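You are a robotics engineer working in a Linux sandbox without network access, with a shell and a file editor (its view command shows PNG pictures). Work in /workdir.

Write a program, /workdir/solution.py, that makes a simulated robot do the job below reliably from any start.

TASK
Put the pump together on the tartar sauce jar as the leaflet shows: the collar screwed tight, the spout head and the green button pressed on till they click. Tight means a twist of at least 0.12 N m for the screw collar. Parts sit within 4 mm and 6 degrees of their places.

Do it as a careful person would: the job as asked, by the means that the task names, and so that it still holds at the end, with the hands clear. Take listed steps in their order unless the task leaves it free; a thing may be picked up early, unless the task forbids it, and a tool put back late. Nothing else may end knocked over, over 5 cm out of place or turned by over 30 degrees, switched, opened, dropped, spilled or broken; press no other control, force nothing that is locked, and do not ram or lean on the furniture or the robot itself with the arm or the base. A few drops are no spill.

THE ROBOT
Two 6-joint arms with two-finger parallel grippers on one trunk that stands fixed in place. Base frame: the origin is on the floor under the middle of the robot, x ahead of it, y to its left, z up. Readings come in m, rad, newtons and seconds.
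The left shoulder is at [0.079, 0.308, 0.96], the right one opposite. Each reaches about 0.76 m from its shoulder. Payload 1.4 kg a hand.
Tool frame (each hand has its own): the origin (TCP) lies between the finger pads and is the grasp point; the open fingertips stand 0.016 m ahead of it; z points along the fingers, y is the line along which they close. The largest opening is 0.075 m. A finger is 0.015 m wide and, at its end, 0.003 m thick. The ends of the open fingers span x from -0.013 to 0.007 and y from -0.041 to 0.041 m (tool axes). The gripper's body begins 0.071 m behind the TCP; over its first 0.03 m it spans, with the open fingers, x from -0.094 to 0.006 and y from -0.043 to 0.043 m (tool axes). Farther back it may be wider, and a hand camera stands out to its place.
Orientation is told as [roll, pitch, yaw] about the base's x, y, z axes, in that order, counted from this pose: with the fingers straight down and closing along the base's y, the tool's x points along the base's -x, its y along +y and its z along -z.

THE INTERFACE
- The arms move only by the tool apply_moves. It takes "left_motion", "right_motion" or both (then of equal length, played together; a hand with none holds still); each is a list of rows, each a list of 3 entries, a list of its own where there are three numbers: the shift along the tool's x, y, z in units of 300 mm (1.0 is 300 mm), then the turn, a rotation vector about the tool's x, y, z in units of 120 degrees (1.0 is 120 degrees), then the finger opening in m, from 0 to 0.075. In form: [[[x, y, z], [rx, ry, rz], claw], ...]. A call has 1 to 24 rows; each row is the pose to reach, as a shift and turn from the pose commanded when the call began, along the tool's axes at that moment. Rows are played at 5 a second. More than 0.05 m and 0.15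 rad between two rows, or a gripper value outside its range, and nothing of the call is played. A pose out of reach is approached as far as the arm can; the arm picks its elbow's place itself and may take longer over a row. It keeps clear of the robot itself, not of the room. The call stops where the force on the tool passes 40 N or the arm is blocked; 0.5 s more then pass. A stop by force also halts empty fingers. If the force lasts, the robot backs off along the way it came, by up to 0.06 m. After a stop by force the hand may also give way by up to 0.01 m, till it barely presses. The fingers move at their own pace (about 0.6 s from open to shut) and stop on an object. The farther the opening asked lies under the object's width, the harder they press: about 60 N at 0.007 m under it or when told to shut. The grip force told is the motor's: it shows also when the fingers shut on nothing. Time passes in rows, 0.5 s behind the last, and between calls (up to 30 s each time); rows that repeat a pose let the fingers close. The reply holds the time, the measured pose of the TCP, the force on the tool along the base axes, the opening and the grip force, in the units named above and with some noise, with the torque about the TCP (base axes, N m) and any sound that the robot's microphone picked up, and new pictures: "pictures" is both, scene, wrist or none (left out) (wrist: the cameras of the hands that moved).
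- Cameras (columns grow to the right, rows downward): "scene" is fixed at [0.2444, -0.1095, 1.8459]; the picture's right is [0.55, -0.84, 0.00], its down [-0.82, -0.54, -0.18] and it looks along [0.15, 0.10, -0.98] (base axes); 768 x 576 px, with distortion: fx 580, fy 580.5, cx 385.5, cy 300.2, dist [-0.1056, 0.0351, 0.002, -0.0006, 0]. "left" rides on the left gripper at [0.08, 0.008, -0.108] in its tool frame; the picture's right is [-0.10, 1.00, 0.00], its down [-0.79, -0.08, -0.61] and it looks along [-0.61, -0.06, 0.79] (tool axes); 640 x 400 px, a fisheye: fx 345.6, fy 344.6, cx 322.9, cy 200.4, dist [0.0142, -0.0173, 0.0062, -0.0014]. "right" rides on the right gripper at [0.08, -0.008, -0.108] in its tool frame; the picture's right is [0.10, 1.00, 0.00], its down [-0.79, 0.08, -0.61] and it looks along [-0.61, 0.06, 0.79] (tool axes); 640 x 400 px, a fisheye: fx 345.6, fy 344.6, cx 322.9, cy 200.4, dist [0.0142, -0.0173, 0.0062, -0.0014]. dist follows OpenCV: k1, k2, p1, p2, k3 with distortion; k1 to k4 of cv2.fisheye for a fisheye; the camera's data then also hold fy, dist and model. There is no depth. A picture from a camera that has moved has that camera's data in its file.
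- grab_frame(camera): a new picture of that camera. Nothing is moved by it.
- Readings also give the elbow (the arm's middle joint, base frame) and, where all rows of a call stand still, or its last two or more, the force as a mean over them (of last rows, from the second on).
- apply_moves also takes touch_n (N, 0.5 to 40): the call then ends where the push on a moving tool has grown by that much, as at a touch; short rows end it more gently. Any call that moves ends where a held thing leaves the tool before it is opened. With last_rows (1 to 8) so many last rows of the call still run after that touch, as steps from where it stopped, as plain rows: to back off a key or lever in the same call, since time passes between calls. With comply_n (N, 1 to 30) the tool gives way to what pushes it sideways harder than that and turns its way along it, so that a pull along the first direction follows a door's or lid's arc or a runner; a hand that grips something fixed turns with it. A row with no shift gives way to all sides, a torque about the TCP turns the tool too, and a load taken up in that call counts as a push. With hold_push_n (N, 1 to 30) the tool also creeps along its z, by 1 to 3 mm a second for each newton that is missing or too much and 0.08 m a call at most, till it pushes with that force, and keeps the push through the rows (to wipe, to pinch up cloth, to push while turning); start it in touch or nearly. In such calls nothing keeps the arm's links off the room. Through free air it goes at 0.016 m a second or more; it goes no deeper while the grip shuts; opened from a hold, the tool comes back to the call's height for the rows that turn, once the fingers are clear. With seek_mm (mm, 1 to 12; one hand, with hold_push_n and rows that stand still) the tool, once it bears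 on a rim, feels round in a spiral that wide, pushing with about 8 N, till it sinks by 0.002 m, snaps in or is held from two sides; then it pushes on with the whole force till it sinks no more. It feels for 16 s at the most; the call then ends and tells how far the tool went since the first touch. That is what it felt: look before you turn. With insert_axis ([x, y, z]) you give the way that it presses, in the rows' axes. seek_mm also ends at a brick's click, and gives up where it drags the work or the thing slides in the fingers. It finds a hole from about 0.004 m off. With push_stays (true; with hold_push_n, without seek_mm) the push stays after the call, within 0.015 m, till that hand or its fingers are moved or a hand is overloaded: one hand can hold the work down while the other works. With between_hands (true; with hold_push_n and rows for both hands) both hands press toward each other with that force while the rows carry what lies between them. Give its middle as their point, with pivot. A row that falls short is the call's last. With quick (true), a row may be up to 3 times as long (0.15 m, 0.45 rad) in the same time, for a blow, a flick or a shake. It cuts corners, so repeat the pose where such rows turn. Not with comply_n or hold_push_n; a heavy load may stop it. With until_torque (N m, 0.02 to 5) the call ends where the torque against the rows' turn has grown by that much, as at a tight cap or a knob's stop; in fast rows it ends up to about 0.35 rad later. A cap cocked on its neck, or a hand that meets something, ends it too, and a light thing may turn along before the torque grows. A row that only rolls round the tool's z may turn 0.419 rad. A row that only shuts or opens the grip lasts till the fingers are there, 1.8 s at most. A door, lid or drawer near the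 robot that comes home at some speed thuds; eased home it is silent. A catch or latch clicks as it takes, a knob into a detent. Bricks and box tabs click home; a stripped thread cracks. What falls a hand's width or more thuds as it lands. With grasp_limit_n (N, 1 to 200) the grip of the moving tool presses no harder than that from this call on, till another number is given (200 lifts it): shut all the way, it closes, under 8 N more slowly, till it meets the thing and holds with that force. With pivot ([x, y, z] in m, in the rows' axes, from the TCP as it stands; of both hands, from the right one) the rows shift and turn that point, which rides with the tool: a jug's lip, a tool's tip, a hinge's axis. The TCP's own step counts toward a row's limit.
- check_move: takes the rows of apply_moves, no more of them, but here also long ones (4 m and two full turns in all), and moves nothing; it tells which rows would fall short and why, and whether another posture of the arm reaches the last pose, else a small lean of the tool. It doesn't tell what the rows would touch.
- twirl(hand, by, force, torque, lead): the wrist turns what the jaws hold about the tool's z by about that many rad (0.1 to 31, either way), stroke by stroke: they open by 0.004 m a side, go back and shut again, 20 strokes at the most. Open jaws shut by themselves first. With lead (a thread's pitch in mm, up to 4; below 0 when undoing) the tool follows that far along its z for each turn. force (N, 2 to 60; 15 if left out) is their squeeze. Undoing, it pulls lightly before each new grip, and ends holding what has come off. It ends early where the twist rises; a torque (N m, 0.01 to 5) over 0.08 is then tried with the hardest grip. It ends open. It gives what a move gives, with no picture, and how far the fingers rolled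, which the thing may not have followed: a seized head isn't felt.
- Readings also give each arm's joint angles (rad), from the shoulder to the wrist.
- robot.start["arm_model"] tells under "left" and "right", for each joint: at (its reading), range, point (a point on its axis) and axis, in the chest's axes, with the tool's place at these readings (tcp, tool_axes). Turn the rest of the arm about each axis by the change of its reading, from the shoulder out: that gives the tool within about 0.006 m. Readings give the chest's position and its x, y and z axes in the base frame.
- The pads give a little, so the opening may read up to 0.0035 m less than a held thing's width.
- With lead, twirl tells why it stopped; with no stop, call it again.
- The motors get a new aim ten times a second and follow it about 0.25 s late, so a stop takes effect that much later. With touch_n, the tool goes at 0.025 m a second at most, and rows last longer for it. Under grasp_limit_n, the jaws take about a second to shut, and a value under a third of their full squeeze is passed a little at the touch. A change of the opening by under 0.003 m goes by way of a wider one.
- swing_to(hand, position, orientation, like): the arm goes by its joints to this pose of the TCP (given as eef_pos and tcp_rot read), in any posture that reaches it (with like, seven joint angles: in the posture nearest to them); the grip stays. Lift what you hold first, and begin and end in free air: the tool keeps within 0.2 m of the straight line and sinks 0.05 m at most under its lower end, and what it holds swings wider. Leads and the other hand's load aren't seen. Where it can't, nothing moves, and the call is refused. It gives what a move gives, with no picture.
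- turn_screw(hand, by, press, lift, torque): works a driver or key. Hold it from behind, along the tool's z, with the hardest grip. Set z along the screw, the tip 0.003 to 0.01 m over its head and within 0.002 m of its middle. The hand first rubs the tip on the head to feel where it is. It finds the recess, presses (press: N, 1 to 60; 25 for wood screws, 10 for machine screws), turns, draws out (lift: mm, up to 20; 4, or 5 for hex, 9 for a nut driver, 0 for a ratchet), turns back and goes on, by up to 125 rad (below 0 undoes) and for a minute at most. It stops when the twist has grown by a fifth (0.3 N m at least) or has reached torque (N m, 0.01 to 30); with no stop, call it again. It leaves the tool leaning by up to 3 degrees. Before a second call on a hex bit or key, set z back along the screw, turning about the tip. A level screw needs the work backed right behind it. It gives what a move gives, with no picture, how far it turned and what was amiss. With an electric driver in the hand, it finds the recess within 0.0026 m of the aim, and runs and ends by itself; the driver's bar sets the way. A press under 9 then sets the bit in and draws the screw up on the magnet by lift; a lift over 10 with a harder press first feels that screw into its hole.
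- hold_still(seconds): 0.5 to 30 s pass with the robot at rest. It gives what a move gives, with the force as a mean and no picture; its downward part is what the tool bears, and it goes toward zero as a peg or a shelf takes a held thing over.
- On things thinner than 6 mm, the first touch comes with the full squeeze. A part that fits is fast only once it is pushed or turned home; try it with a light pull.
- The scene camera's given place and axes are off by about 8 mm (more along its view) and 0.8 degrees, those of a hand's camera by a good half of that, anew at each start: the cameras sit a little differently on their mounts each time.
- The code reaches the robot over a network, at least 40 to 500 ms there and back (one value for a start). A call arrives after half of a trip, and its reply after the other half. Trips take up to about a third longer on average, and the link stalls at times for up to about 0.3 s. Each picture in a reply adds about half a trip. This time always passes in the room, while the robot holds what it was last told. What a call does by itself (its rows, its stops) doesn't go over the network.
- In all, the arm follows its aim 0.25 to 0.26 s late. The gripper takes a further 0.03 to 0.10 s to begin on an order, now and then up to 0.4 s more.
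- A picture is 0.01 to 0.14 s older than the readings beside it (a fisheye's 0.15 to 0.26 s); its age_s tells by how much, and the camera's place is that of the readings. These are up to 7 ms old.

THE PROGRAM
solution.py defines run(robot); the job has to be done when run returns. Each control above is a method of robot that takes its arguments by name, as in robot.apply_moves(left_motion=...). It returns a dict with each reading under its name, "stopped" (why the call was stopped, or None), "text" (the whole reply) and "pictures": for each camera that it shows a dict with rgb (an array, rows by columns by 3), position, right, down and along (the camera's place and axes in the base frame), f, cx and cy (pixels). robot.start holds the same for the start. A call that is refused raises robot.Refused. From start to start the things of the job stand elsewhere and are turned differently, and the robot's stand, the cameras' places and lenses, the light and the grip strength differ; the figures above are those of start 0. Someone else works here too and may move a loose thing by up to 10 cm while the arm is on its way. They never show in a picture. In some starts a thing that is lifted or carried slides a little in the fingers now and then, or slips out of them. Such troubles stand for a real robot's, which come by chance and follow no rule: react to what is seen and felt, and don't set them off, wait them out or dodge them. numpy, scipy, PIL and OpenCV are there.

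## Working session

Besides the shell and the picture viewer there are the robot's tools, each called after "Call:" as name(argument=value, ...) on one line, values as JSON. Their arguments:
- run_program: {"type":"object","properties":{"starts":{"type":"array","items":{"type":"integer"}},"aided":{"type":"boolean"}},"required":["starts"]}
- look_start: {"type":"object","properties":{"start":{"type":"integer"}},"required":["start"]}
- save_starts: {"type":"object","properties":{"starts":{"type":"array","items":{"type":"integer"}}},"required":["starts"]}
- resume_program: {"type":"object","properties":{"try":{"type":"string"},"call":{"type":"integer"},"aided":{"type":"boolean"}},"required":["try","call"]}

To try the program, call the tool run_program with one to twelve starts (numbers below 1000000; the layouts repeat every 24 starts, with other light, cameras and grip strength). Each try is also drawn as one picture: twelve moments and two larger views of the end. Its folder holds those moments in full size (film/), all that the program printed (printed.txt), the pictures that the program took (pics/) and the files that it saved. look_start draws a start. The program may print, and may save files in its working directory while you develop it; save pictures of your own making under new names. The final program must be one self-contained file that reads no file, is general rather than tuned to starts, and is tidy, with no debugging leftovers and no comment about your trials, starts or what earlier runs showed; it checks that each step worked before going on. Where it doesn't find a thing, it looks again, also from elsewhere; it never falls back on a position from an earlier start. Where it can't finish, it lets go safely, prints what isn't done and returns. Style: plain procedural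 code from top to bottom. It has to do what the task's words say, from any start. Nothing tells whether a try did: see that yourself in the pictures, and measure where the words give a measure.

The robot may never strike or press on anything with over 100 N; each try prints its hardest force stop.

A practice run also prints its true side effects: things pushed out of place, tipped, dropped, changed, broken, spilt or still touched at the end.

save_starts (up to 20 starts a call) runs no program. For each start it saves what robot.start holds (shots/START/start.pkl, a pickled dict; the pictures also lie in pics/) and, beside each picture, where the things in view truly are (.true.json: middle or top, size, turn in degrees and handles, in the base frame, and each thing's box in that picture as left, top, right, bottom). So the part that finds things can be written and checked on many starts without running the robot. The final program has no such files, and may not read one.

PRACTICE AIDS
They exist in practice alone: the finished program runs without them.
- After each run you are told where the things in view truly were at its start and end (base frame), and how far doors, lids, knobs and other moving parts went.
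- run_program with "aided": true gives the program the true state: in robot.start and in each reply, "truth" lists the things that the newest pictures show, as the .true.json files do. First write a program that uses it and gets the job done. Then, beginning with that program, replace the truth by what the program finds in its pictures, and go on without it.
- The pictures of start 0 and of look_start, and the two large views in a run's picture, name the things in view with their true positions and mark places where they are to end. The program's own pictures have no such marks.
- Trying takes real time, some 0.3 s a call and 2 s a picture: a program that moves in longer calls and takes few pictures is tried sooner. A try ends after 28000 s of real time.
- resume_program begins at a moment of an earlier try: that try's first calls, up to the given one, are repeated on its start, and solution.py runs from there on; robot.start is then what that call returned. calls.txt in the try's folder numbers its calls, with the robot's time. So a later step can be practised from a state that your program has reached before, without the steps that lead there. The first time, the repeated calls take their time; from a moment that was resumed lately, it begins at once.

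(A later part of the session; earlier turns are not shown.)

Call:
run_program(starts=[200,201,202,203,216,217,218,219,220,221,222,223])

```text
start 200: the program ran to its end; ended at 1156 s after 546 calls; force stops 0; side effects: none; picture: runs/034_start200/film.png
truly, at the start (base frame, m): steel sauce jar middle [0.611, -0.034, 0.802], turned -138.0 degrees; square jar lid middle [0.389, 0.0, 0.757], turned 120.0 degrees; pump barrel middle [0.384, 0.3, 0.815], turned -146.0 degrees; valve ball middle [0.439, 0.174, 0.755], turned 45.0 degrees; pump spring middle [0.414, -0.123, 0.775], turned -65.0 degrees; pump plunger middle [0.575, -0.21, 0.801], turned -90.0 degrees; portion ring middle [0.461, -0.21, 0.753], turned 130.0 degrees; portion ring middle [0.647, -0.34, 0.745], turned 149.0 degrees; screw collar middle [0.646, -0.218, 0.76], turned -76.0 degrees; spout head middle [0.511, -0.465, 0.758], turned 65.0 degrees; push button middle [0.355, -0.378, 0.755], turned -172.0 degrees; grey spout board middle [0.495, -0.275, 0.75], turned -90.0 degrees; grey pump board middle [0.48, 0.193, 0.755], turned -89.0 degrees
truly, at the end (base frame, m): steel sauce jar middle [0.413, -0.034, 0.802], turned -134.0 degrees; square jar lid middle [0.413, -0.034, 0.875], turned 134.0 degrees; pump plunger middle [0.414, -0.034, 0.917], turned -123.0 degrees; portion ring middle [0.414, -0.033, 0.92], turned 172.0 degrees; portion ring middle [0.414, -0.033, 0.931], turned 119.0 degrees; screw collar middle [0.413, -0.034, 0.899], turned -38.0 degrees; spout head middle [0.44, -0.006, 0.972], turned -134.0 degrees; push button middle [0.414, -0.033, 0.993], turned -25.0 degrees
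Setback: the barrel slipped out of the fingers.
Setback: the spring isn't where it was.
Setback: there is no way to take the button to its place.
Setback: there is no way to take the button to its place.
The pump is together.

start 201: the program ran to its end; ended at 1768 s after 900 calls; force stops 0; side effects: pump head is still touched; picture: runs/034_start201/film.png
truly, at the start (base frame, m): steel sauce jar middle [0.692, 0.027, 0.802], turned 11.0 degrees; square jar lid middle [0.635, 0.274, 0.765], turned 123.0 degrees; pump barrel middle [0.49, 0.407, 0.807], turned 100.0 degrees; valve ball middle [0.396, 0.13, 0.747], turned -5.0 degrees; pump spring middle [0.427, 0.224, 0.783], turned 123.0 degrees; pump plunger middle [0.622, -0.157, 0.801], turned -86.0 degrees; portion ring middle [0.422, 0.065, 0.745], turned 61.0 degrees; portion ring middle [0.365, -0.211, 0.745], turned -164.0 degrees; screw collar middle [0.421, -0.032, 0.755], turned -72.0 degrees; spout head middle [0.553, -0.352, 0.762], turned -25.0 degrees; push button middle [0.554, -0.127, 0.756], turned 154.0 degrees; grey pump board middle [0.545, 0.235, 0.755], turned -90.0 degrees; grey spout board middle [0.547, -0.226, 0.75], turned -86.0 degrees
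truly, at the end (base frame, m): steel sauce jar middle [0.428, -0.03, 0.802], turned 8.0 degrees; square jar lid middle [0.428, -0.031, 0.875], turned 6.0 degrees; pump plunger middle [0.428, -0.031, 0.917], turned -83.0 degrees; portion ring middle [0.429, -0.031, 0.92], turned 113.0 degrees; portion ring middle [0.429, -0.031, 0.931], turned -139.0 degrees; screw collar middle [0.428, -0.031, 0.899], turned -76.0 degrees; spout head middle [0.391, -0.02, 0.991], turned 9.0 degrees; push button middle [0.554, -0.127, 0.756], turned 154.0 degrees; grey spout board middle [0.547, -0.226, 0.75], turned -86.0 degrees; grey pump board middle [0.545, 0.235, 0.755], turned -90.0 degrees
Setback: the collar isn't where it was.
Setback: the ring doesn't slide down.
Setback: the spout doesn't go in.
Setback: the spout doesn't go in.
Setback: the spout doesn't go in.
Setback: the spout doesn't go in.
Setback: the spout doesn't go in.
Setback: the spout doesn't go in.
TIMEOUT too many calls

start 202: the program ran to its end; ended at 863 s after 396 calls; force stops 0; side effects: none; picture: runs/034_start202/film.png
truly, at the start (base frame, m): steel sauce jar middle [0.447, 0.092, 0.802], turned -84.0 degrees; square jar lid middle [0.609, 0.212, 0.763], turned -63.0 degrees; pump barrel middle [0.321, 0.463, 0.807], turned -127.0 degrees; valve ball middle [0.34, 0.092, 0.747], turned -120.0 degrees; pump spring middle [0.373, -0.02, 0.775], turned -96.0 degrees; pump plunger middle [0.522, -0.113, 0.801], turned -88.0 degrees; portion ring middle [0.279, 0.059, 0.745], turned -162.0 degrees; portion ring middle [0.299, -0.029, 0.745], turned -112.0 degrees; screw collar middle [0.407, -0.309, 0.76], turned -74.0 degrees; spout head middle [0.325, -0.189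, 0.762], turned -142.0 degrees; push button middle [0.451, -0.026, 0.748], turned 90.0 degrees; grey pump board middle [0.445, 0.285, 0.755], turned -90.0 degrees; grey spout board middle [0.444, -0.181, 0.75], turned -88.0 degrees
truly, at the end (base frame, m): steel sauce jar middle [0.447, 0.092, 0.802], turned -84.0 degrees; square jar lid middle [0.447, 0.092, 0.875], turned -86.0 degrees; pump plunger middle [0.447, 0.092, 0.917], turned -120.0 degrees; portion ring middle [0.447, 0.092, 0.92], turned -129.0 degrees; portion ring middle [0.447, 0.093, 0.931], turned 3.0 degrees; screw collar middle [0.447, 0.092, 0.899], turned 59.0 degrees; spout head middle [0.444, 0.13, 0.973], turned -85.0 degrees; push button middle [0.447, 0.093, 0.993], turned 92.0 degrees; grey pump board middle [0.445, 0.285, 0.755], turned -90.0 degrees
Setback: the collar has turned in the fingers.
The pump is together.

start 203: the program ran to its end; ended at 1062 s after 455 calls; force stops 0; side effects: none; picture: runs/034_start203/film.png
truly, at the start (base frame, m): steel sauce jar middle [0.577, 0.057, 0.802], turned 128.0 degrees; square jar lid middle [0.511, 0.338, 0.765], turned -110.0 degrees; pump barrel middle [0.331, 0.068, 0.807], turned 76.0 degrees; valve ball middle [0.397, 0.016, 0.747], turned 122.0 degrees; pump spring middle [0.405, 0.378, 0.783], turned 112.0 degrees; pump plunger middle [0.578, -0.106, 0.801], turned -90.0 degrees; portion ring middle [0.333, -0.105, 0.745], turned -112.0 degrees; portion ring middle [0.612, -0.216, 0.753], turned -172.0 degrees; screw collar middle [0.615, -0.296, 0.761], turned 154.0 degrees; spout head middle [0.434, -0.327, 0.758], turned -1.0 degrees; push button middle [0.445, -0.11, 0.756], turned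 84.0 degrees; grey pump board middle [0.477, 0.277, 0.755], turned -92.0 degrees; grey spout board middle [0.498, -0.17, 0.75], turned -90.0 degrees
truly, at the end (base frame, m): steel sauce jar middle [0.483, 0.055, 0.802], turned 128.0 degrees; square jar lid middle [0.483, 0.056, 0.875], turned -144.0 degrees; pump plunger middle [0.483, 0.056, 0.917], turned -72.0 degrees; portion ring middle [0.483, 0.056, 0.931], turned -64.0 degrees; portion ring middle [0.483, 0.056, 0.92], turned -122.0 degrees; screw collar middle [0.483, 0.056, 0.899], turned -122.0 degrees; spout head middle [0.508, 0.026, 0.972], turned 131.0 degrees; push button middle [0.483, 0.055, 0.993], turned 45.0 degrees; grey pump board middle [0.477, 0.277, 0.755], turned -92.0 degrees
Setback: the collar doesn't slide down.
The pump is together.

start 216: the program did not end by itself; ended at 892 s after 335 calls; force stops 0; side effects: none; picture: runs/034_start216/film.png
truly, at the start (base frame, m): steel sauce jar middle [0.367, -0.1, 0.802], turned -96.0 degrees; square jar lid middle [0.529, 0.181, 0.765], turned 60.0 degrees; pump barrel middle [0.364, 0.005, 0.801], turned 110.0 degrees; valve ball middle [0.55, -0.198, 0.747], turned 39.0 degrees; pump spring middle [0.678, 0.112, 0.775], turned 150.0 degrees; pump plunger middle [0.575, -0.26, 0.8], turned -90.0 degrees; portion ring middle [0.469, -0.198, 0.745], turned -139.0 degrees; portion ring middle [0.613, -0.139, 0.745], turned 155.0 degrees; screw collar middle [0.385, -0.223, 0.763], turned -166.0 degrees; spout head middle [0.403, -0.48, 0.758], turned 146.0 degrees; push button middle [0.663, -0.272, 0.748], turned 142.0 degrees; grey spout board middle [0.495, -0.325, 0.75], turned -90.0 degrees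; grey pump board middle [0.489, 0.155, 0.755], turned -91.0 degrees
truly, at the end (base frame, m): steel sauce jar middle [0.367, -0.1, 0.802], turned -96.0 degrees; square jar lid middle [0.368, -0.101, 0.875], turned -6.0 degrees; pump barrel middle [0.364, 0.005, 0.801], turned 110.0 degrees; valve ball middle [0.55, -0.198, 0.747], turned 39.0 degrees; pump spring middle [0.678, 0.112, 0.775], turned 150.0 degrees; pump plunger middle [0.575, -0.26, 0.8], turned -90.0 degrees; portion ring middle [0.469, -0.198, 0.745], turned -139.0 degrees; portion ring middle [0.613, -0.139, 0.745], turned 155.0 degrees; screw collar middle [0.385, -0.223, 0.763], turned -166.0 degrees; spout head middle [0.403, -0.48, 0.758], turned 146.0 degrees; push button middle [0.663, -0.272, 0.748], turned 142.0 degrees; grey pump board middle [0.489, 0.155, 0.755], turned -91.0 degrees; grey spout board middle [0.495, -0.325, 0.75], turned -90.0 degrees
Setback: the lid doesn't go in.
Setback: there is no way to take the barrel to its place.
Setback: there is no way to take the barrel to its place.
Setback: the barrel isn't where it was.
Setback: the barrel isn't where it was.
Setback: the barrel isn't where it was.

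start 217: the program ran to its end; ended at 992 s after 500 calls; force stops 0; side effects: none; picture: runs/034_start217/film.png
truly, at the start (base frame, m): steel sauce jar middle [0.619, -0.033, 0.802], turned 179.0 degrees; square jar lid middle [0.554, 0.259, 0.765], turned 32.0 degrees; pump barrel middle [0.346, 0.106, 0.807], turned 129.0 degrees; valve ball middle [0.311, -0.202, 0.747], turned -91.0 degrees; pump spring middle [0.348, -0.116, 0.775], turned 145.0 degrees; pump plunger middle [0.575, -0.21, 0.8], turned -90.0 degrees; portion ring middle [0.329, -0.015, 0.745], turned 140.0 degrees; portion ring middle [0.332, -0.258, 0.745], turned -150.0 degrees; screw collar middle [0.429, -0.332, 0.763], turned 10.0 degrees; spout head middle [0.439, -0.451, 0.758], turned 13.0 degrees; push button middle [0.51, -0.14, 0.748], turned 172.0 degrees; grey spout board middle [0.495, -0.275, 0.75], turned -90.0 degrees; grey pump board middle [0.525, 0.225, 0.755], turned -95.0 degrees
truly, at the end (base frame, m): steel sauce jar middle [0.415, -0.045, 0.802], turned 169.0 degrees; square jar lid middle [0.415, -0.045, 0.875], turned -13.0 degrees; pump plunger middle [0.416, -0.044, 0.917], turned -129.0 degrees; portion ring middle [0.415, -0.044, 0.92], turned -51.0 degrees; portion ring middle [0.416, -0.045, 0.931], turned -100.0 degrees; screw collar middle [0.415, -0.045, 0.899], turned 111.0 degrees; spout head middle [0.453, -0.053, 0.972], turned 168.0 degrees; push button middle [0.416, -0.044, 0.993], turned 111.0 degrees
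Setback: the jar isn't where it was.
Setback: the plunger doesn't slide down.
Setback: the plunger doesn't slide down.
The pump is together.

start 218: the program ran to its end; ended at 900 s after 428 calls; force stops 0; side effects: none; picture: runs/034_start218/film.png
truly, at the start (base frame, m): steel sauce jar middle [0.53, 0.034, 0.802], turned 98.0 degrees; square jar lid middle [0.566, 0.251, 0.765], turned 80.0 degrees; pump barrel middle [0.488, 0.477, 0.807], turned 25.0 degrees; pump spring middle [0.319, 0.271, 0.783], turned -132.0 degrees; pump plunger middle [0.525, -0.11, 0.8], turned -90.0 degrees; portion ring middle [0.421, -0.335, 0.745], turned 125.0 degrees; portion ring middle [0.321, -0.117, 0.753], turned -18.0 degrees; screw collar middle [0.437, -0.121, 0.763], turned 30.0 degrees; spout head middle [0.341, 0.011, 0.758], turned -124.0 degrees; push button middle [0.276, -0.253, 0.748], turned -23.0 degrees; grey pump board middle [0.452, 0.278, 0.755], turned -90.0 degrees; grey spout board middle [0.445, -0.175, 0.75], turned -90.0 degrees
truly, at the end (base frame, m): steel sauce jar middle [0.457, 0.067, 0.802], turned 98.0 degrees; square jar lid middle [0.455, 0.067, 0.875], turned -82.0 degrees; pump plunger middle [0.455, 0.068, 0.917], turned -120.0 degrees; portion ring middle [0.455, 0.067, 0.931], turned 117.0 degrees; portion ring middle [0.455, 0.067, 0.92], turned 7.0 degrees; screw collar middle [0.455, 0.067, 0.899], turned -25.0 degrees; spout head middle [0.461, 0.029, 0.972], turned 99.0 degrees; push button middle [0.455, 0.066, 0.993], turned 14.0 degrees; grey pump board middle [0.452, 0.278, 0.755], turned -90.0 degrees
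The pump is together.

start 219: the program ran to its end; ended at 1276 s after 559 calls; force stops 1, the hardest at 40 N; side effects: none; picture: runs/034_start219/film.png
truly, at the start (base frame, m): steel sauce jar middle [0.626, 0.049, 0.802], turned 85.0 degrees; square jar lid middle [0.643, 0.205, 0.765], turned 72.0 degrees; pump barrel middle [0.425, 0.385, 0.815], turned -13.0 degrees; valve ball middle [0.43, 0.244, 0.755], turned 95.0 degrees; pump spring middle [0.553, 0.332, 0.783], turned 176.0 degrees; pump plunger middle [0.625, -0.11, 0.801], turned -90.0 degrees; portion ring middle [0.412, 0.111, 0.745], turned -172.0 degrees; portion ring middle [0.707, -0.154, 0.745], turned -5.0 degrees; screw collar middle [0.584, -0.308, 0.76], turned -134.0 degrees; spout head middle [0.54, -0.191, 0.766], turned -90.0 degrees; push button middle [0.433, 0.029, 0.748], turned -136.0 degrees; grey pump board middle [0.545, 0.285, 0.755], turned -90.0 degrees; grey spout board middle [0.545, -0.175, 0.75], turned -90.0 degrees
truly, at the end (base frame, m): steel sauce jar middle [0.459, 0.067, 0.802], turned 89.0 degrees; square jar lid middle [0.459, 0.066, 0.875], turned -2.0 degrees; pump plunger middle [0.459, 0.066, 0.917], turned -65.0 degrees; portion ring middle [0.459, 0.067, 0.92], turned 105.0 degrees; portion ring middle [0.459, 0.066, 0.931], turned 19.0 degrees; screw collar middle [0.459, 0.066, 0.899], turned -21.0 degrees; spout head middle [0.459, 0.028, 0.973], turned 89.0 degrees; push button middle [0.46, 0.066, 0.993], turned -80.0 degrees
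Setback: the barrel slipped out of the fingers.
Setback: the right arm was stopped: stopped in row 4 (right hand): the force on the tool passed its limit at 40 N (the readings are from after the stop); the commanded pose is now the measured one.
Setback: the spout slipped out of the fingers.
Setback: the button isn't where it was.
The pump is together.

start 220: the program ran to its end; ended at 790 s after 377 calls; force stops 0; side effects: none; picture: runs/034_start220/film.png
truly, at the start (base frame, m): steel sauce jar middle [0.427, 0.124, 0.802], turned 19.0 degrees; square jar lid middle [0.625, 0.344, 0.765], turned -12.0 degrees; pump barrel middle [0.481, 0.361, 0.815], turned 126.0 degrees; valve ball middle [0.355, 0.31, 0.747], turned 106.0 degrees; pump spring middle [0.499, 0.433, 0.783], turned -157.0 degrees; pump plunger middle [0.575, -0.06, 0.801], turned -90.0 degrees; portion ring middle [0.559, -0.166, 0.753], turned 164.0 degrees; portion ring middle [0.47, -0.201, 0.753], turned -84.0 degrees; screw collar middle [0.593, -0.245, 0.761], turned 105.0 degrees; spout head middle [0.326, -0.162, 0.758], turned 72.0 degrees; push button middle [0.475, -0.043, 0.756], turned -19.0 degrees; grey pump board middle [0.513, 0.351, 0.755], turned -91.0 degrees; grey spout board middle [0.495, -0.125, 0.75], turned -90.0 degrees
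truly, at the end (base frame, m): steel sauce jar middle [0.427, 0.124, 0.802], turned 19.0 degrees; square jar lid middle [0.427, 0.124, 0.875], turned -73.0 degrees; portion ring middle [0.427, 0.124, 0.919], turned -127.0 degrees; portion ring middle [0.428, 0.124, 0.93], turned -20.0 degrees; screw collar middle [0.427, 0.124, 0.898], turned -174.0 degrees; spout head middle [0.391, 0.111, 0.973], turned 20.0 degrees; push button middle [0.427, 0.124, 0.993], turned -6.0 degrees; grey pump board middle [0.513, 0.351, 0.755], turned -91.0 degrees
The pump is together.

start 221: the program ran to its end; ended at 831 s after 369 calls; force stops 0; side effects: none; picture: runs/034_start221/film.png
truly, at the start (base frame, m): steel sauce jar middle [0.442, 0.081, 0.802], turned -79.0 degrees; square jar lid middle [0.565, 0.32, 0.765], turned -87.0 degrees; pump barrel middle [0.347, 0.409, 0.807], turned -162.0 degrees; valve ball middle [0.51, 0.434, 0.755], turned 131.0 degrees; pump spring middle [0.619, 0.13, 0.775], turned -9.0 degrees; pump plunger middle [0.575, -0.06, 0.801], turned -90.0 degrees; portion ring middle [0.634, -0.024, 0.752], turned -34.0 degrees; portion ring middle [0.335, 0.052, 0.745], turned -71.0 degrees; screw collar middle [0.644, -0.088, 0.761], turned 75.0 degrees; spout head middle [0.49, -0.141, 0.766], turned -90.0 degrees; push button middle [0.441, -0.242, 0.754], turned -145.0 degrees; grey spout board middle [0.495, -0.125, 0.75], turned -90.0 degrees; grey pump board middle [0.545, 0.359, 0.755], turned -97.0 degrees
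truly, at the end (base frame, m): steel sauce jar middle [0.442, 0.081, 0.802], turned -79.0 degrees; square jar lid middle [0.443, 0.082, 0.875], turned -79.0 degrees; pump plunger middle [0.443, 0.082, 0.917], turned -59.0 degrees; portion ring middle [0.444, 0.083, 0.931], turned 5.0 degrees; portion ring middle [0.444, 0.083, 0.92], turned -93.0 degrees; screw collar middle [0.443, 0.082, 0.899], turned 122.0 degrees; spout head middle [0.433, 0.119, 0.973], turned -74.0 degrees; push button middle [0.443, 0.082, 0.993], turned -28.0 degrees
The pump is together.

start 222: the program ran to its end; ended at 1003 s after 406 calls; force stops 0; side effects: none; picture: runs/034_start222/film.png
truly, at the start (base frame, m): steel sauce jar middle [0.614, -0.079, 0.802], turned 155.0 degrees; square jar lid middle [0.49, 0.254, 0.765], turned 116.0 degrees; pump barrel middle [0.402, -0.033, 0.807], turned -71.0 degrees; valve ball middle [0.595, 0.073, 0.755], turned -97.0 degrees; pump spring middle [0.39, 0.071, 0.783], turned -84.0 degrees; pump plunger middle [0.575, -0.26, 0.801], turned -90.0 degrees; portion ring middle [0.478, -0.44, 0.751], turned -13.0 degrees; portion ring middle [0.432, -0.099, 0.745], turned -153.0 degrees; screw collar middle [0.367, -0.394, 0.763], turned 130.0 degrees; spout head middle [0.49, -0.341, 0.766], turned -90.0 degrees; push button middle [0.365, -0.132, 0.748], turned 114.0 degrees; grey spout board middle [0.495, -0.325, 0.75], turned -90.0 degrees; grey pump board middle [0.502, 0.141, 0.755], turned -91.0 degrees
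truly, at the end (base frame, m): steel sauce jar middle [0.416, -0.086, 0.802], turned 153.0 degrees; square jar lid middle [0.416, -0.084, 0.875], turned -27.0 degrees; pump plunger middle [0.416, -0.084, 0.917], turned 140.0 degrees; portion ring middle [0.416, -0.085, 0.919], turned 106.0 degrees; portion ring middle [0.416, -0.084, 0.93], turned -84.0 degrees; screw collar middle [0.416, -0.084, 0.898], turned 148.0 degrees; spout head middle [0.451, -0.101, 0.973], turned 154.0 degrees; push button middle [0.417, -0.085, 0.993], turned 119.0 degrees; grey spout board middle [0.495, -0.325, 0.75], turned -90.0 degrees
The pump is together.

start 223: the program ran to its end; ended at 1025 s after 405 calls; force stops 0; side effects: none; picture: runs/034_start223/film.png
truly, at the start (base frame, m): steel sauce jar middle [0.599, 0.086, 0.802], turned 82.0 degrees; square jar lid middle [0.527, 0.408, 0.765], turned 119.0 degrees; pump barrel middle [0.314, 0.174, 0.807], turned 106.0 degrees; valve ball middle [0.42, 0.202, 0.747], turned -21.0 degrees; pump spring middle [0.29, 0.028, 0.775], turned 148.0 degrees; pump plunger middle [0.525, -0.06, 0.801], turned -90.0 degrees; portion ring middle [0.442, -0.232, 0.753], turned 54.0 degrees; portion ring middle [0.278, -0.02, 0.745], turned 81.0 degrees; screw collar middle [0.524, -0.217, 0.763], turned -73.0 degrees; spout head middle [0.404, -0.002, 0.762], turned 45.0 degrees; push button middle [0.35, -0.164, 0.756], turned 83.0 degrees; grey spout board middle [0.445, -0.125, 0.75], turned -90.0 degrees; grey pump board middle [0.445, 0.335, 0.755], turned -90.0 degrees
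truly, at the end (base frame, m): steel sauce jar middle [0.425, 0.093, 0.802], turned 83.0 degrees; square jar lid middle [0.425, 0.094, 0.875], turned 82.0 degrees; pump plunger middle [0.425, 0.093, 0.917], turned -68.0 degrees; portion ring middle [0.425, 0.094, 0.92], turned 29.0 degrees; portion ring middle [0.425, 0.094, 0.931], turned 175.0 degrees; screw collar middle [0.425, 0.094, 0.899], turned -38.0 degrees; spout head middle [0.421, 0.055, 0.973], turned 84.0 degrees; push button middle [0.426, 0.093, 0.993], turned 180.0 degrees; grey pump board middle [0.445, 0.335, 0.755], turned -90.0 degrees
The pump is together.
```

```bash
cd /workdir/runs; cat 034_start216/printed.txt; tail -5 034_start216/texts.txt | cut -c1-250; grep -n -E "CHECKPOINT|SETBACK|FETCH|TURN|CLEAR|^grip |sight|gripped|FOUND|found" 034_start216/notes.txt | cut -c1-230; tail -12 034_start216/notes.txt | cut -c1-250; dmesg 2>/dev/null | tail -5
```

```text
Setback: the lid doesn't go in.
Setback: there is no way to take the barrel to its place.
Setback: there is no way to take the barrel to its place.
Setback: the barrel isn't where it was.
Setback: the barrel isn't where it was.
Setback: the barrel isn't where it was.
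330 apply_moves 876.4 {'pictures': 'wrist'} [1] left joints allow a turn about the tool's z of: [2.967, -1.222]
331 apply_moves 882.2 {} [24] left joints allow a turn about the tool's z of: [1.571, -2.793]
332 apply_moves 883.3 {} [2] left joints allow a turn about the tool's z of: [1.396, -2.793]
333 grab_frame None {'camera': 'scene'} [] taken
334 apply_moves 890.7 {} [14] left joints allow a turn about the tool's z of: [1.047, -3.142]
18:CHECKPOINT looking_the_table_over call 12 t 35.5 cpu 35.1353
100:CHECKPOINT finding_all_parts call 77 t 276.2 cpu 74.6126
103:CHECKPOINT drawing_the_jar_near call 77 t 276.2 cpu 75.2737
104:grip lid [ 1.32 15.43] [255.  23.]
105:FETCH lid 1.3244 left shift inf
108:sight lid left score 0.3377 116 moved [-0.15  1.23  0.01 -1.11  2.14 17.11] view [ 2.33 -6.46  0.56 -9.4   5.84 11.27] [('pump board', 0.15, 74), ('jar', 0.37, 118), ('spring', 0.32, 48)]
112:gripped lid 0.0409 [-0.62  1.12  0.71 -9.63 -7.64 -5.49] F [-1.4 -0.2  2. ]
113:CHECKPOINT lid_taken call 84 t 299.8 cpu 75.842
173:SETBACK the lid doesn't go in 
174:CHECKPOINT lid_taken call 122 t 373.0 cpu 80.2144
274:CHECKPOINT setting_the_lid_in call 186 t 456.3 cpu 85.6392
275:grip barrel [inf inf] [  0. -80.]
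276:TURN barrel inf inf None
277:FETCH barrel inf left shift inf
278:SETBACK there is no way to take the barrel to its place 
279:grip barrel [inf inf] [  0. -80.]
280:TURN barrel inf inf None
281:FETCH barrel inf left shift inf
282:SETBACK there is no way to take the barrel to its place 
328:grip barrel [8.55 5.07] [180. -45.]
329:FETCH barrel 5.0703 right shift inf
332:sight barrel right score 0.1144 115 moved [-0.42  2.16 -0.05 -7.3  -7.45 30.18] view [ 0.89  0.04  0.85 -3.69  3.11 -0.03] [('pump board', 0.45, 168), ('spout board', 0.46, 45), ('jar', 0.32, 26), ('lid', 0.42, 120), ('spring'
333:SETBACK the barrel isn't where it was 
379:grip barrel [1.1  0.38] [150.  23.]
380:FETCH barrel 0.3848 right shift inf
383:sight barrel right score 0.0615 100 moved [-0.46 -0.44 -0.   -0.62 -0.11  0.  ] view [ 0.07  0.06  0.13  0.46 -0.28  0.06] []
384:SETBACK the barrel isn't where it was 
428:grip barrel [1.11 0.4 ] [300.  23.]
429:FETCH barrel 0.3967 right shift inf
432:sight barrel right score 0.045 102 moved [-0.85  1.09  0.   -0.11  0.34  0.  ] view [ 0.13 -0.18 -0.13 -0.5  -0.37 -0.25] []
433:SETBACK the barrel isn't where it was 
  look right 112 ties 31 [ 0.11 -0.03  0.24  0.69 -2.43  0.79] t 860.1
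travel right 0 spare 0.0232 ends [44.99 48.2 ] rows 17
watch left -1.8 0.9 0.26 -1.859
travel left 0 spare 0.0137 ends [48.2  38.73] rows 23
  look left 113 ties 0 [0. 0. 0. 0. 0. 0.] t 871.1
watch left -0.2 0.9 0.26 -1.1578
travel left 0 spare 0.0112 ends [40.76 36.36] rows 16
  look left 114 ties 0 [0. 0. 0. 0. 0. 0.] t 876.4
travel left 0 spare 0.012 ends [38.86 48.2 ] rows 25
find barrel [(np.float32(0.53), np.float64(0.16), 0), (np.float32(0.43), np.float64(0.24), 8), (np.float32(0.42), np.float64(0.14), 0)] [410.45 207.35 739.27]
watch left -1.0 0.9 0.26 -1.8723
travel left 0 spare 0.0232 ends [48.2 48.2] rows 13
```

```bash
cd /workdir/runs; awk '/CHECKPOINT spout_taken/{f=1} f' 034_start201/notes.txt | grep -v -E "nudge|settled|truth" | head -70 | cut -c1-330; grep -n -E "grip spout|FETCH spout|gripped spout" 034_start201/notes.txt
```

```text
CHECKPOINT spout_taken call 396 t 878.6 cpu 81.3496
travel left 0 spare 0.01 ends [35. 35.] rows 18
travel right 3 spare 0.002 ends [35.   22.76] rows 20
watch left -1.4 0.2 0.28 2.8269
travel left 0 spare 0.01 ends [35. 35.] rows 19
  look right 82 ties 67 [-0.47  0.63 -0.11 -1.7   0.48  4.33] t 895.2
  look left 83 ties 0 [-0.02 -0.02 -0.    0.01 -0.02  0.02] t 895.2
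SPOUT YAW -0.0057 9.2617 8.7039 0.3776
measure spout 0.38/194 [ -0.03   1.42  -1.   -26.8   20.99   8.74] jar 0.00/0 [0. 0. 0. 0. 0. 0.] lid 0.40/52 [ 0.03 -0.02  0.01  0.19  0.06 -1.63] ring 0.35/32 [-0.11 -0.29  0.05  4.59 -2.7   0.01] ring 0.36/53 [ 0.19 -0.27 -0.12  6.14 -2.92  0.01] barrel 0.00/0 [0. 0. 0. 0. 0. 0.] plunger 0.45/32 [  0.01  -0.02   0.44 -13.55  
line up spout 0 [  3.83   0.44  -6.65  51.52 -45.66 -10.44] height 12.2416
  look right 85 ties 65 [-0.17 -0.19  0.43 -0.41 -4.08 -1.45] t 907.5
  look left 86 ties 15 [-0.01 -0.04  0.12 -1.96 -1.06 -0.69] t 907.5
measure spout 0.38/198 [ 0.53 -0.08  0.81 -0.34 -5.31 -0.72] jar 0.00/0 [0. 0. 0. 0. 0. 0.] lid 0.38/45 [-0.01 -0.04  0.   -0.    0.   -0.12] ring 0.37/33 [-0.   -0.03  0.    0.29 -0.23  0.  ] ring 0.35/52 [ 0.01  0.02 -0.11 -0.56  0.03  0.  ] barrel 0.00/0 [0. 0. 0. 0. 0. 0.] plunger 0.39/29 [ -0.01   0.04   0.03 -11.89  -1.55 
line up spout 1 [-0.02  1.02 -0.15 -3.94  1.46  0.67] height 5.7461
  look right 87 ties 61 [-0.16  0.06 -0.35 -1.87  1.3  -1.  ] t 910.7
  look left 88 ties 0 [-0.   -0.   -0.    0.   -0.01 -0.01] t 910.7
measure spout 0.38/202 [-0.22 -0.09 -0.31 -0.77  3.62 -1.11] jar 0.00/0 [0. 0. 0. 0. 0. 0.] lid 0.39/46 [ 0.02 -0.03  0.01  0.   -0.01 -0.11] ring 0.37/35 [ 0.01 -0.03 -0.05  0.27 -0.13  0.  ] ring 0.35/52 [ 0.02  0.01 -0.07 -0.48  0.25  0.  ] barrel 0.00/0 [0. 0. 0. 0. 0. 0.] plunger 0.30/29 [-0.01  0.03  0.03 -8.17 -3.13 -0.  
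line up spout 2 [  0.46   1.04  -0.04 -10.63  -3.79   0.12] height 5.6294
  look right 89 ties 73 [-0.42 -0.08  0.31 -1.69 -0.1   0.64] t 915.3
  look left 90 ties 0 [-0.01 -0.01  0.    0.01 -0.01  0.01] t 915.3
measure spout 0.37/202 [-0.04 -0.13  0.24 -2.41 -0.05  0.39] jar 0.00/0 [0. 0. 0. 0. 0. 0.] lid 0.38/46 [-0.   -0.01  0.    0.01 -0.   -0.11] ring 0.35/34 [ 0.   -0.    0.03  0.24  0.04 -0.  ] ring 0.35/53 [ 0.01  0.    0.01  0.06 -0.28  0.  ] barrel 0.00/0 [0. 0. 0. 0. 0. 0.] plunger 0.33/29 [ 0.    0.02 -0.05 -6.77 -0.41 -0.  
line up spout 3 [ -0.09   1.24  -0.19 -13.61  -1.34   5.16] height 5.7811
  look right 91 ties 73 [ 0.41  0.59 -0.3   1.11  0.65 -0.95] t 919.6
  look left 92 ties 0 [ 0.01  0.01 -0.   -0.01  0.01 -0.03] t 919.6
measure spout 0.36/202 [ 0.26  0.18 -0.04 -0.11 -1.29 -1.26] jar 0.00/0 [0. 0. 0. 0. 0. 0.] lid 0.37/45 [ 0.01 -0.04 -0.    0.   -0.   -0.12] ring 0.39/34 [-0.01  0.01 -0.06 -0.35 -0.07 -0.  ] ring 0.36/55 [ 0.    0.01  0.06 -0.17  0.24 -0.  ] barrel 0.00/0 [0. 0. 0. 0. 0. 0.] plunger 0.29/30 [-0.    0.   -0.03 -2.01 -0.63 -0.  
line up spout 4 [ -0.28  -0.31  -0.79 -23.6   -0.46  12.71] height 6.3837
dipped spout [  3.3    2.76   1.66  28.1   -9.81 -12.93] F [-5.1 -3.8  5. ]
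  RUBBED spout [  4.34   2.18   1.85  23.2  -33.28   1.96] F [3.3 2.  4.6]
  look right 93 ties 77 [-0.52 -0.39  0.51  0.26  2.63 -3.23] t 930.5
  look left 94 ties 0 [ 0.01  0.01  0.   -0.01  0.01 -0.01] t 930.5
SPOUT YAW 0.0012 8.3799 8.7039 0.363
measure spout 0.36/199 [-0.48 -0.62  0.05 -0.43  2.85 -3.25] jar 0.00/0 [0. 0. 0. 0. 0. 0.] lid 0.38/45 [-0.33  0.15  0.    0.13  0.01 -0.73] ring 0.39/34 [ 0.17 -0.15  0.06  0.14 -3.52  0.  ] ring 0.33/53 [ 0.3  -0.07  0.01 -4.79 -1.75  0.01] barrel 0.00/0 [0. 0. 0. 0. 0. 0.] plunger 0.38/30 [-0.09  0.05  0.3   0.22 -4.78  0.  
line up spout 0 [ -0.22   1.35  -0.6   12.64 -12.61   5.66] height 6.1915
  look right 96 ties 66 [-0.16  0.14 -0.41  0.4  -1.01  2.51] t 934.9
  look left 97 ties 0 [-0.01 -0.01 -0.    0.01 -0.01  0.02] t 934.9
measure spout 0.36/202 [-0.43  0.29 -0.33 -0.21  1.06  2.37] jar 0.00/0 [0. 0. 0. 0. 0. 0.] lid 0.39/46 [ 0.   -0.02  0.    0.   -0.01 -0.07] ring 0.39/34 [ 0.01 -0.02 -0.07 -0.3   0.13  0.  ] ring 0.32/53 [ 0.03  0.01  0.08 -0.22  0.14 -0.  ] barrel 0.00/0 [0. 0. 0. 0. 0. 0.] plunger 0.32/29 [-0.01  0.02  0.01 -5.75 -0.61  0.  
line up spout 1 [  0.43   0.31  -0.15   5.6  -23.77   1.79] height 5.7408
dipped spout [ 1.63  1.94  1.21 -2.17 17.31 -6.84] F [-5.1 -3.2  3.9]
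  RUBBED spout [  3.15   1.95   1.19  18.45 -29.79  -2.18] F [2.6 2.9 5.3]
  look right 98 ties 89 [ 0.25  0.02 -0.37 -0.7  -1.63  0.67] t 945.6
  look left 99 ties 0 [-0.   -0.   -0.    0.   -0.    0.01] t 945.6
SPOUT YAW 0.0003 8.6211 8.7039 0.3444
measure spout 0.34/199 [0.21 0.2  0.06 0.68 0.67 0.72] jar 0.00/0 [0. 0. 0. 0. 0. 0.] lid 0.38/45 [ 0.13  0.04  0.06  0.16 -0.09 -0.61] ring 0.39/34 [-0.08 -0.13 -0.1  -2.17 -1.7   0.  ] ring 0.32/52 [ 0.03 -0.29 -0.08 14.59  4.98 -0.  ] barrel 0.00/0 [0. 0. 0. 0. 0. 0.] plunger 0.38/29 [-0.13  0.05 -0.32 -2.49 -1.42  0.  ] coll
line up spout 0 [ -0.51   1.34  -0.1   15.09 -13.18   1.46] height 5.6857
  look right 101 ties 77 [-0.16 -0.22 -0.26  0.78  0.2  -0.74] t 949.4
  look left 102 ties 0 [-0.   -0.   -0.    0.   -0.    0.01] t 949.4
measure spout 0.34/199 [-0.15  0.11 -0.12  0.79  1.73  0.02] jar 0.00/0 [0. 0. 0. 0. 0. 0.] lid 0.40/44 [ 0.01 -0.01  0.    0.   -0.01 -0.01] ring 0.41/34 [ 0.01 -0.03  0.02 -0.02  0.01  0.  ] ring 0.33/53 [-0.01 -0.01 -0.05  0.17 -0.11 -0.  ] barrel 0.00/0 [0. 0. 0. 0. 0. 0.] plunger 0.34/29 [-0.01  0.02 -0.04 -7.67 -0.97 -0.  
line up spout 1 [ -0.28   1.12  -0.15   6.75 -17.55   6.77] height 5.7345
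  look right 103 ties 73 [ 0.33  0.19 -0.15 -2.84  1.16 -0.39] t 961.2
  look left 104 ties 14 [-0.06 -0.1   0.03  0.12 -0.31 -1.36] t 961.2
measure spout 0.36/200 [ 0.19 -0.04 -0.15  0.08 -3.01 -1.06] jar 0.00/0 [0. 0. 0. 0. 0. 0.] lid 0.40/43 [-0.01  0.01  0.    0.01  0.   -0.02] ring 0.37/34 [ 0.01 -0.03 -0.01  0.16  0.02 -0.  ] ring 0.32/53 [-0.    0.02 -0.13 -1.09  0.14  0.  ] barrel 0.00/0 [0. 0. 0. 0. 0. 0.] plunger 0.33/30 [ 0.   -0.01  0.07  5.12  0.96  0.  
line up spout 2 [ -1.11   0.99  -0.84  13.11 -15.49   2.81] height 6.429
  look right 105 ties 78 [-0.02 -0.07  0.28  0.7   0.74 -2.37] t 969.3
  look left 106 ties 13 [-0.04 -0.03 -0.08  1.26 -0.26 -1.08] t 969.3
measure spout 0.35/199 [ 0.45 -0.03  0.05 -0.18  0.53 -1.43] jar 0.00/0 [0. 0. 0. 0. 0. 0.] lid 0.40/43 [-0.03  0.01  0.    0.    0.   -0.01] ring 0.40/34 [ 0.01 -0.01 -0.07  0.07  0.1   0.  ] ring 0.35/53 [ 0.02 -0.01 -0.03 -1.15  0.28 -0.  ] barrel 0.00/0 [0. 0. 0. 0. 0. 0.] plunger 0.32/30 [-0.01  0.02  0.05 -5.26 -1.21  0.  
line up spout 3 [ -0.83   0.68  -0.62   8.96 -19.15  -0.01] height 6.2117
  look right 107 ties 90 [-0.13  0.14 -0.1  -0.88  0.64  3.62] t 976.0
  look left 108 ties 0 [-0.01 -0.01  0.    0.   -0.01  0.01] t 976.0
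measure spout 0.35/199 [-0.68  0.32  0.08 -1.9   1.07  3.03] jar 0.00/0 [0. 0. 0. 0. 0. 0.] lid 0.40/44 [-0.01  0.02  0.    0.01  0.   -0.03] ring 0.40/34 [ 0.02 -0.02  0.01  0.2   0.04  0.  ] ring 0.37/53 [ 0.02 -0.01 -0.03 -0.66  0.78  0.  ] barrel 0.00/0 [0. 0. 0. 0. 0. 0.] plunger 0.33/29 [-0.    0.01 -0.05 -2.59  0.37  0.  
line up spout 4 [  0.41  -0.1   -0.31   7.95 -25.7  -11.42] height 5.8966
dipped spout [  3.3    1.51   1.38 -10.5   13.31  11.95] F [-2.7 -2.5  4.6]
  RUBBED spout [  4.11   1.81   1.73  20.61 -28.42   0.68] F [2.6 1.8 4.9]
  look right 109 ties 81 [ 0.35 -0.18 -0.28  0.65 -0.69 -1.42] t 986.5
  look left 110 ties 0 [ 0.  0. -0. -0.  0. -0.] t 986.5
SPOUT YAW -0.0026 8.4338 8.7039 0.3432
measure spout 0.34/200 [ 0.39 -0.17 -0.09  0.79  2.54 -1.09] jar 0.00/0 [0. 0. 0. 0. 0. 0.] lid 0.41/43 [ 0.21 -0.17 -0.03  0.14  0.03 -0.16] ring 0.38/34 [ 0.03 -0.08 -0.05 -4.02 -0.15 -0.  ] ring 0.33/53 [-0.26  0.32 -0.09 -7.79 -3.14 -0.  ] barrel 0.00/0 [0. 0. 0. 0. 0. 0.] plunger 0.34/30 [-0.05 -0.04  0.04  0.66  1.66 -0.  
line up spout 0 [ -0.68   1.14  -0.51   9.79 -18.69   4.69] height 6.1033
  look right 112 ties 69 [-0.22  0.23 -0.01  0.47 -0.17 -0.9 ] t 993.1
  look left 113 ties 0 [ 0.   -0.   -0.    0.   -0.   -0.01] t 993.1
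measure spout 0.33/200 [ 0.14 -0.13  0.02 -0.22 -0.99 -0.41] jar 0.00/0 [0. 0. 0. 0. 0. 0.] lid 0.40/44 [-0.02  0.03  0.01  0.01  0.   -0.02] ring 0.38/34 [ 0.   -0.02  0.05  0.25 -0.04 -0.  ] ring 0.32/53 [-0.01  0.   -0.05 -0.28 -0.02  0.  ] barrel 0.00/0 [0. 0. 0. 0. 0. 0.] plunger 0.35/29 [-0.    0.02 -0.08 -7.67 -0.12 -0.  
491:grip spout [ inf 1.42] [ 0. 30.]
492:FETCH spout 1.42 right shift inf
499:gripped spout 0.0286 [-0.3   0.5  -0.35 16.36 -9.76 -0.73] F [-1.6 -0.4  3.2]
742:grip spout [ inf 1.49] [ 0. 23.]
743:FETCH spout 1.4866 right shift inf
754:gripped spout 0.0287 [-0.99  0.3  -0.2   5.71 -3.89  4.68] F [ 6.8 -1.  -0.1]
926:grip spout [ inf 2.52] [30. 23.]
927:FETCH spout 2.5225 right shift inf
934:gripped spout 0.0287 [  1.23  -0.67   0.66  -2.61 -13.91   3.9 ] F [-2.2  2.2  2.6]
1164:grip spout [ inf 4.02] [30. 23.]
1165:FETCH spout 4.0183 right shift inf
1175:gripped spout 0.0287 [ 0.96  0.42  1.86  4.06 -9.68 -4.5 ] F [ 2.5 -1.7 -0.3]
```

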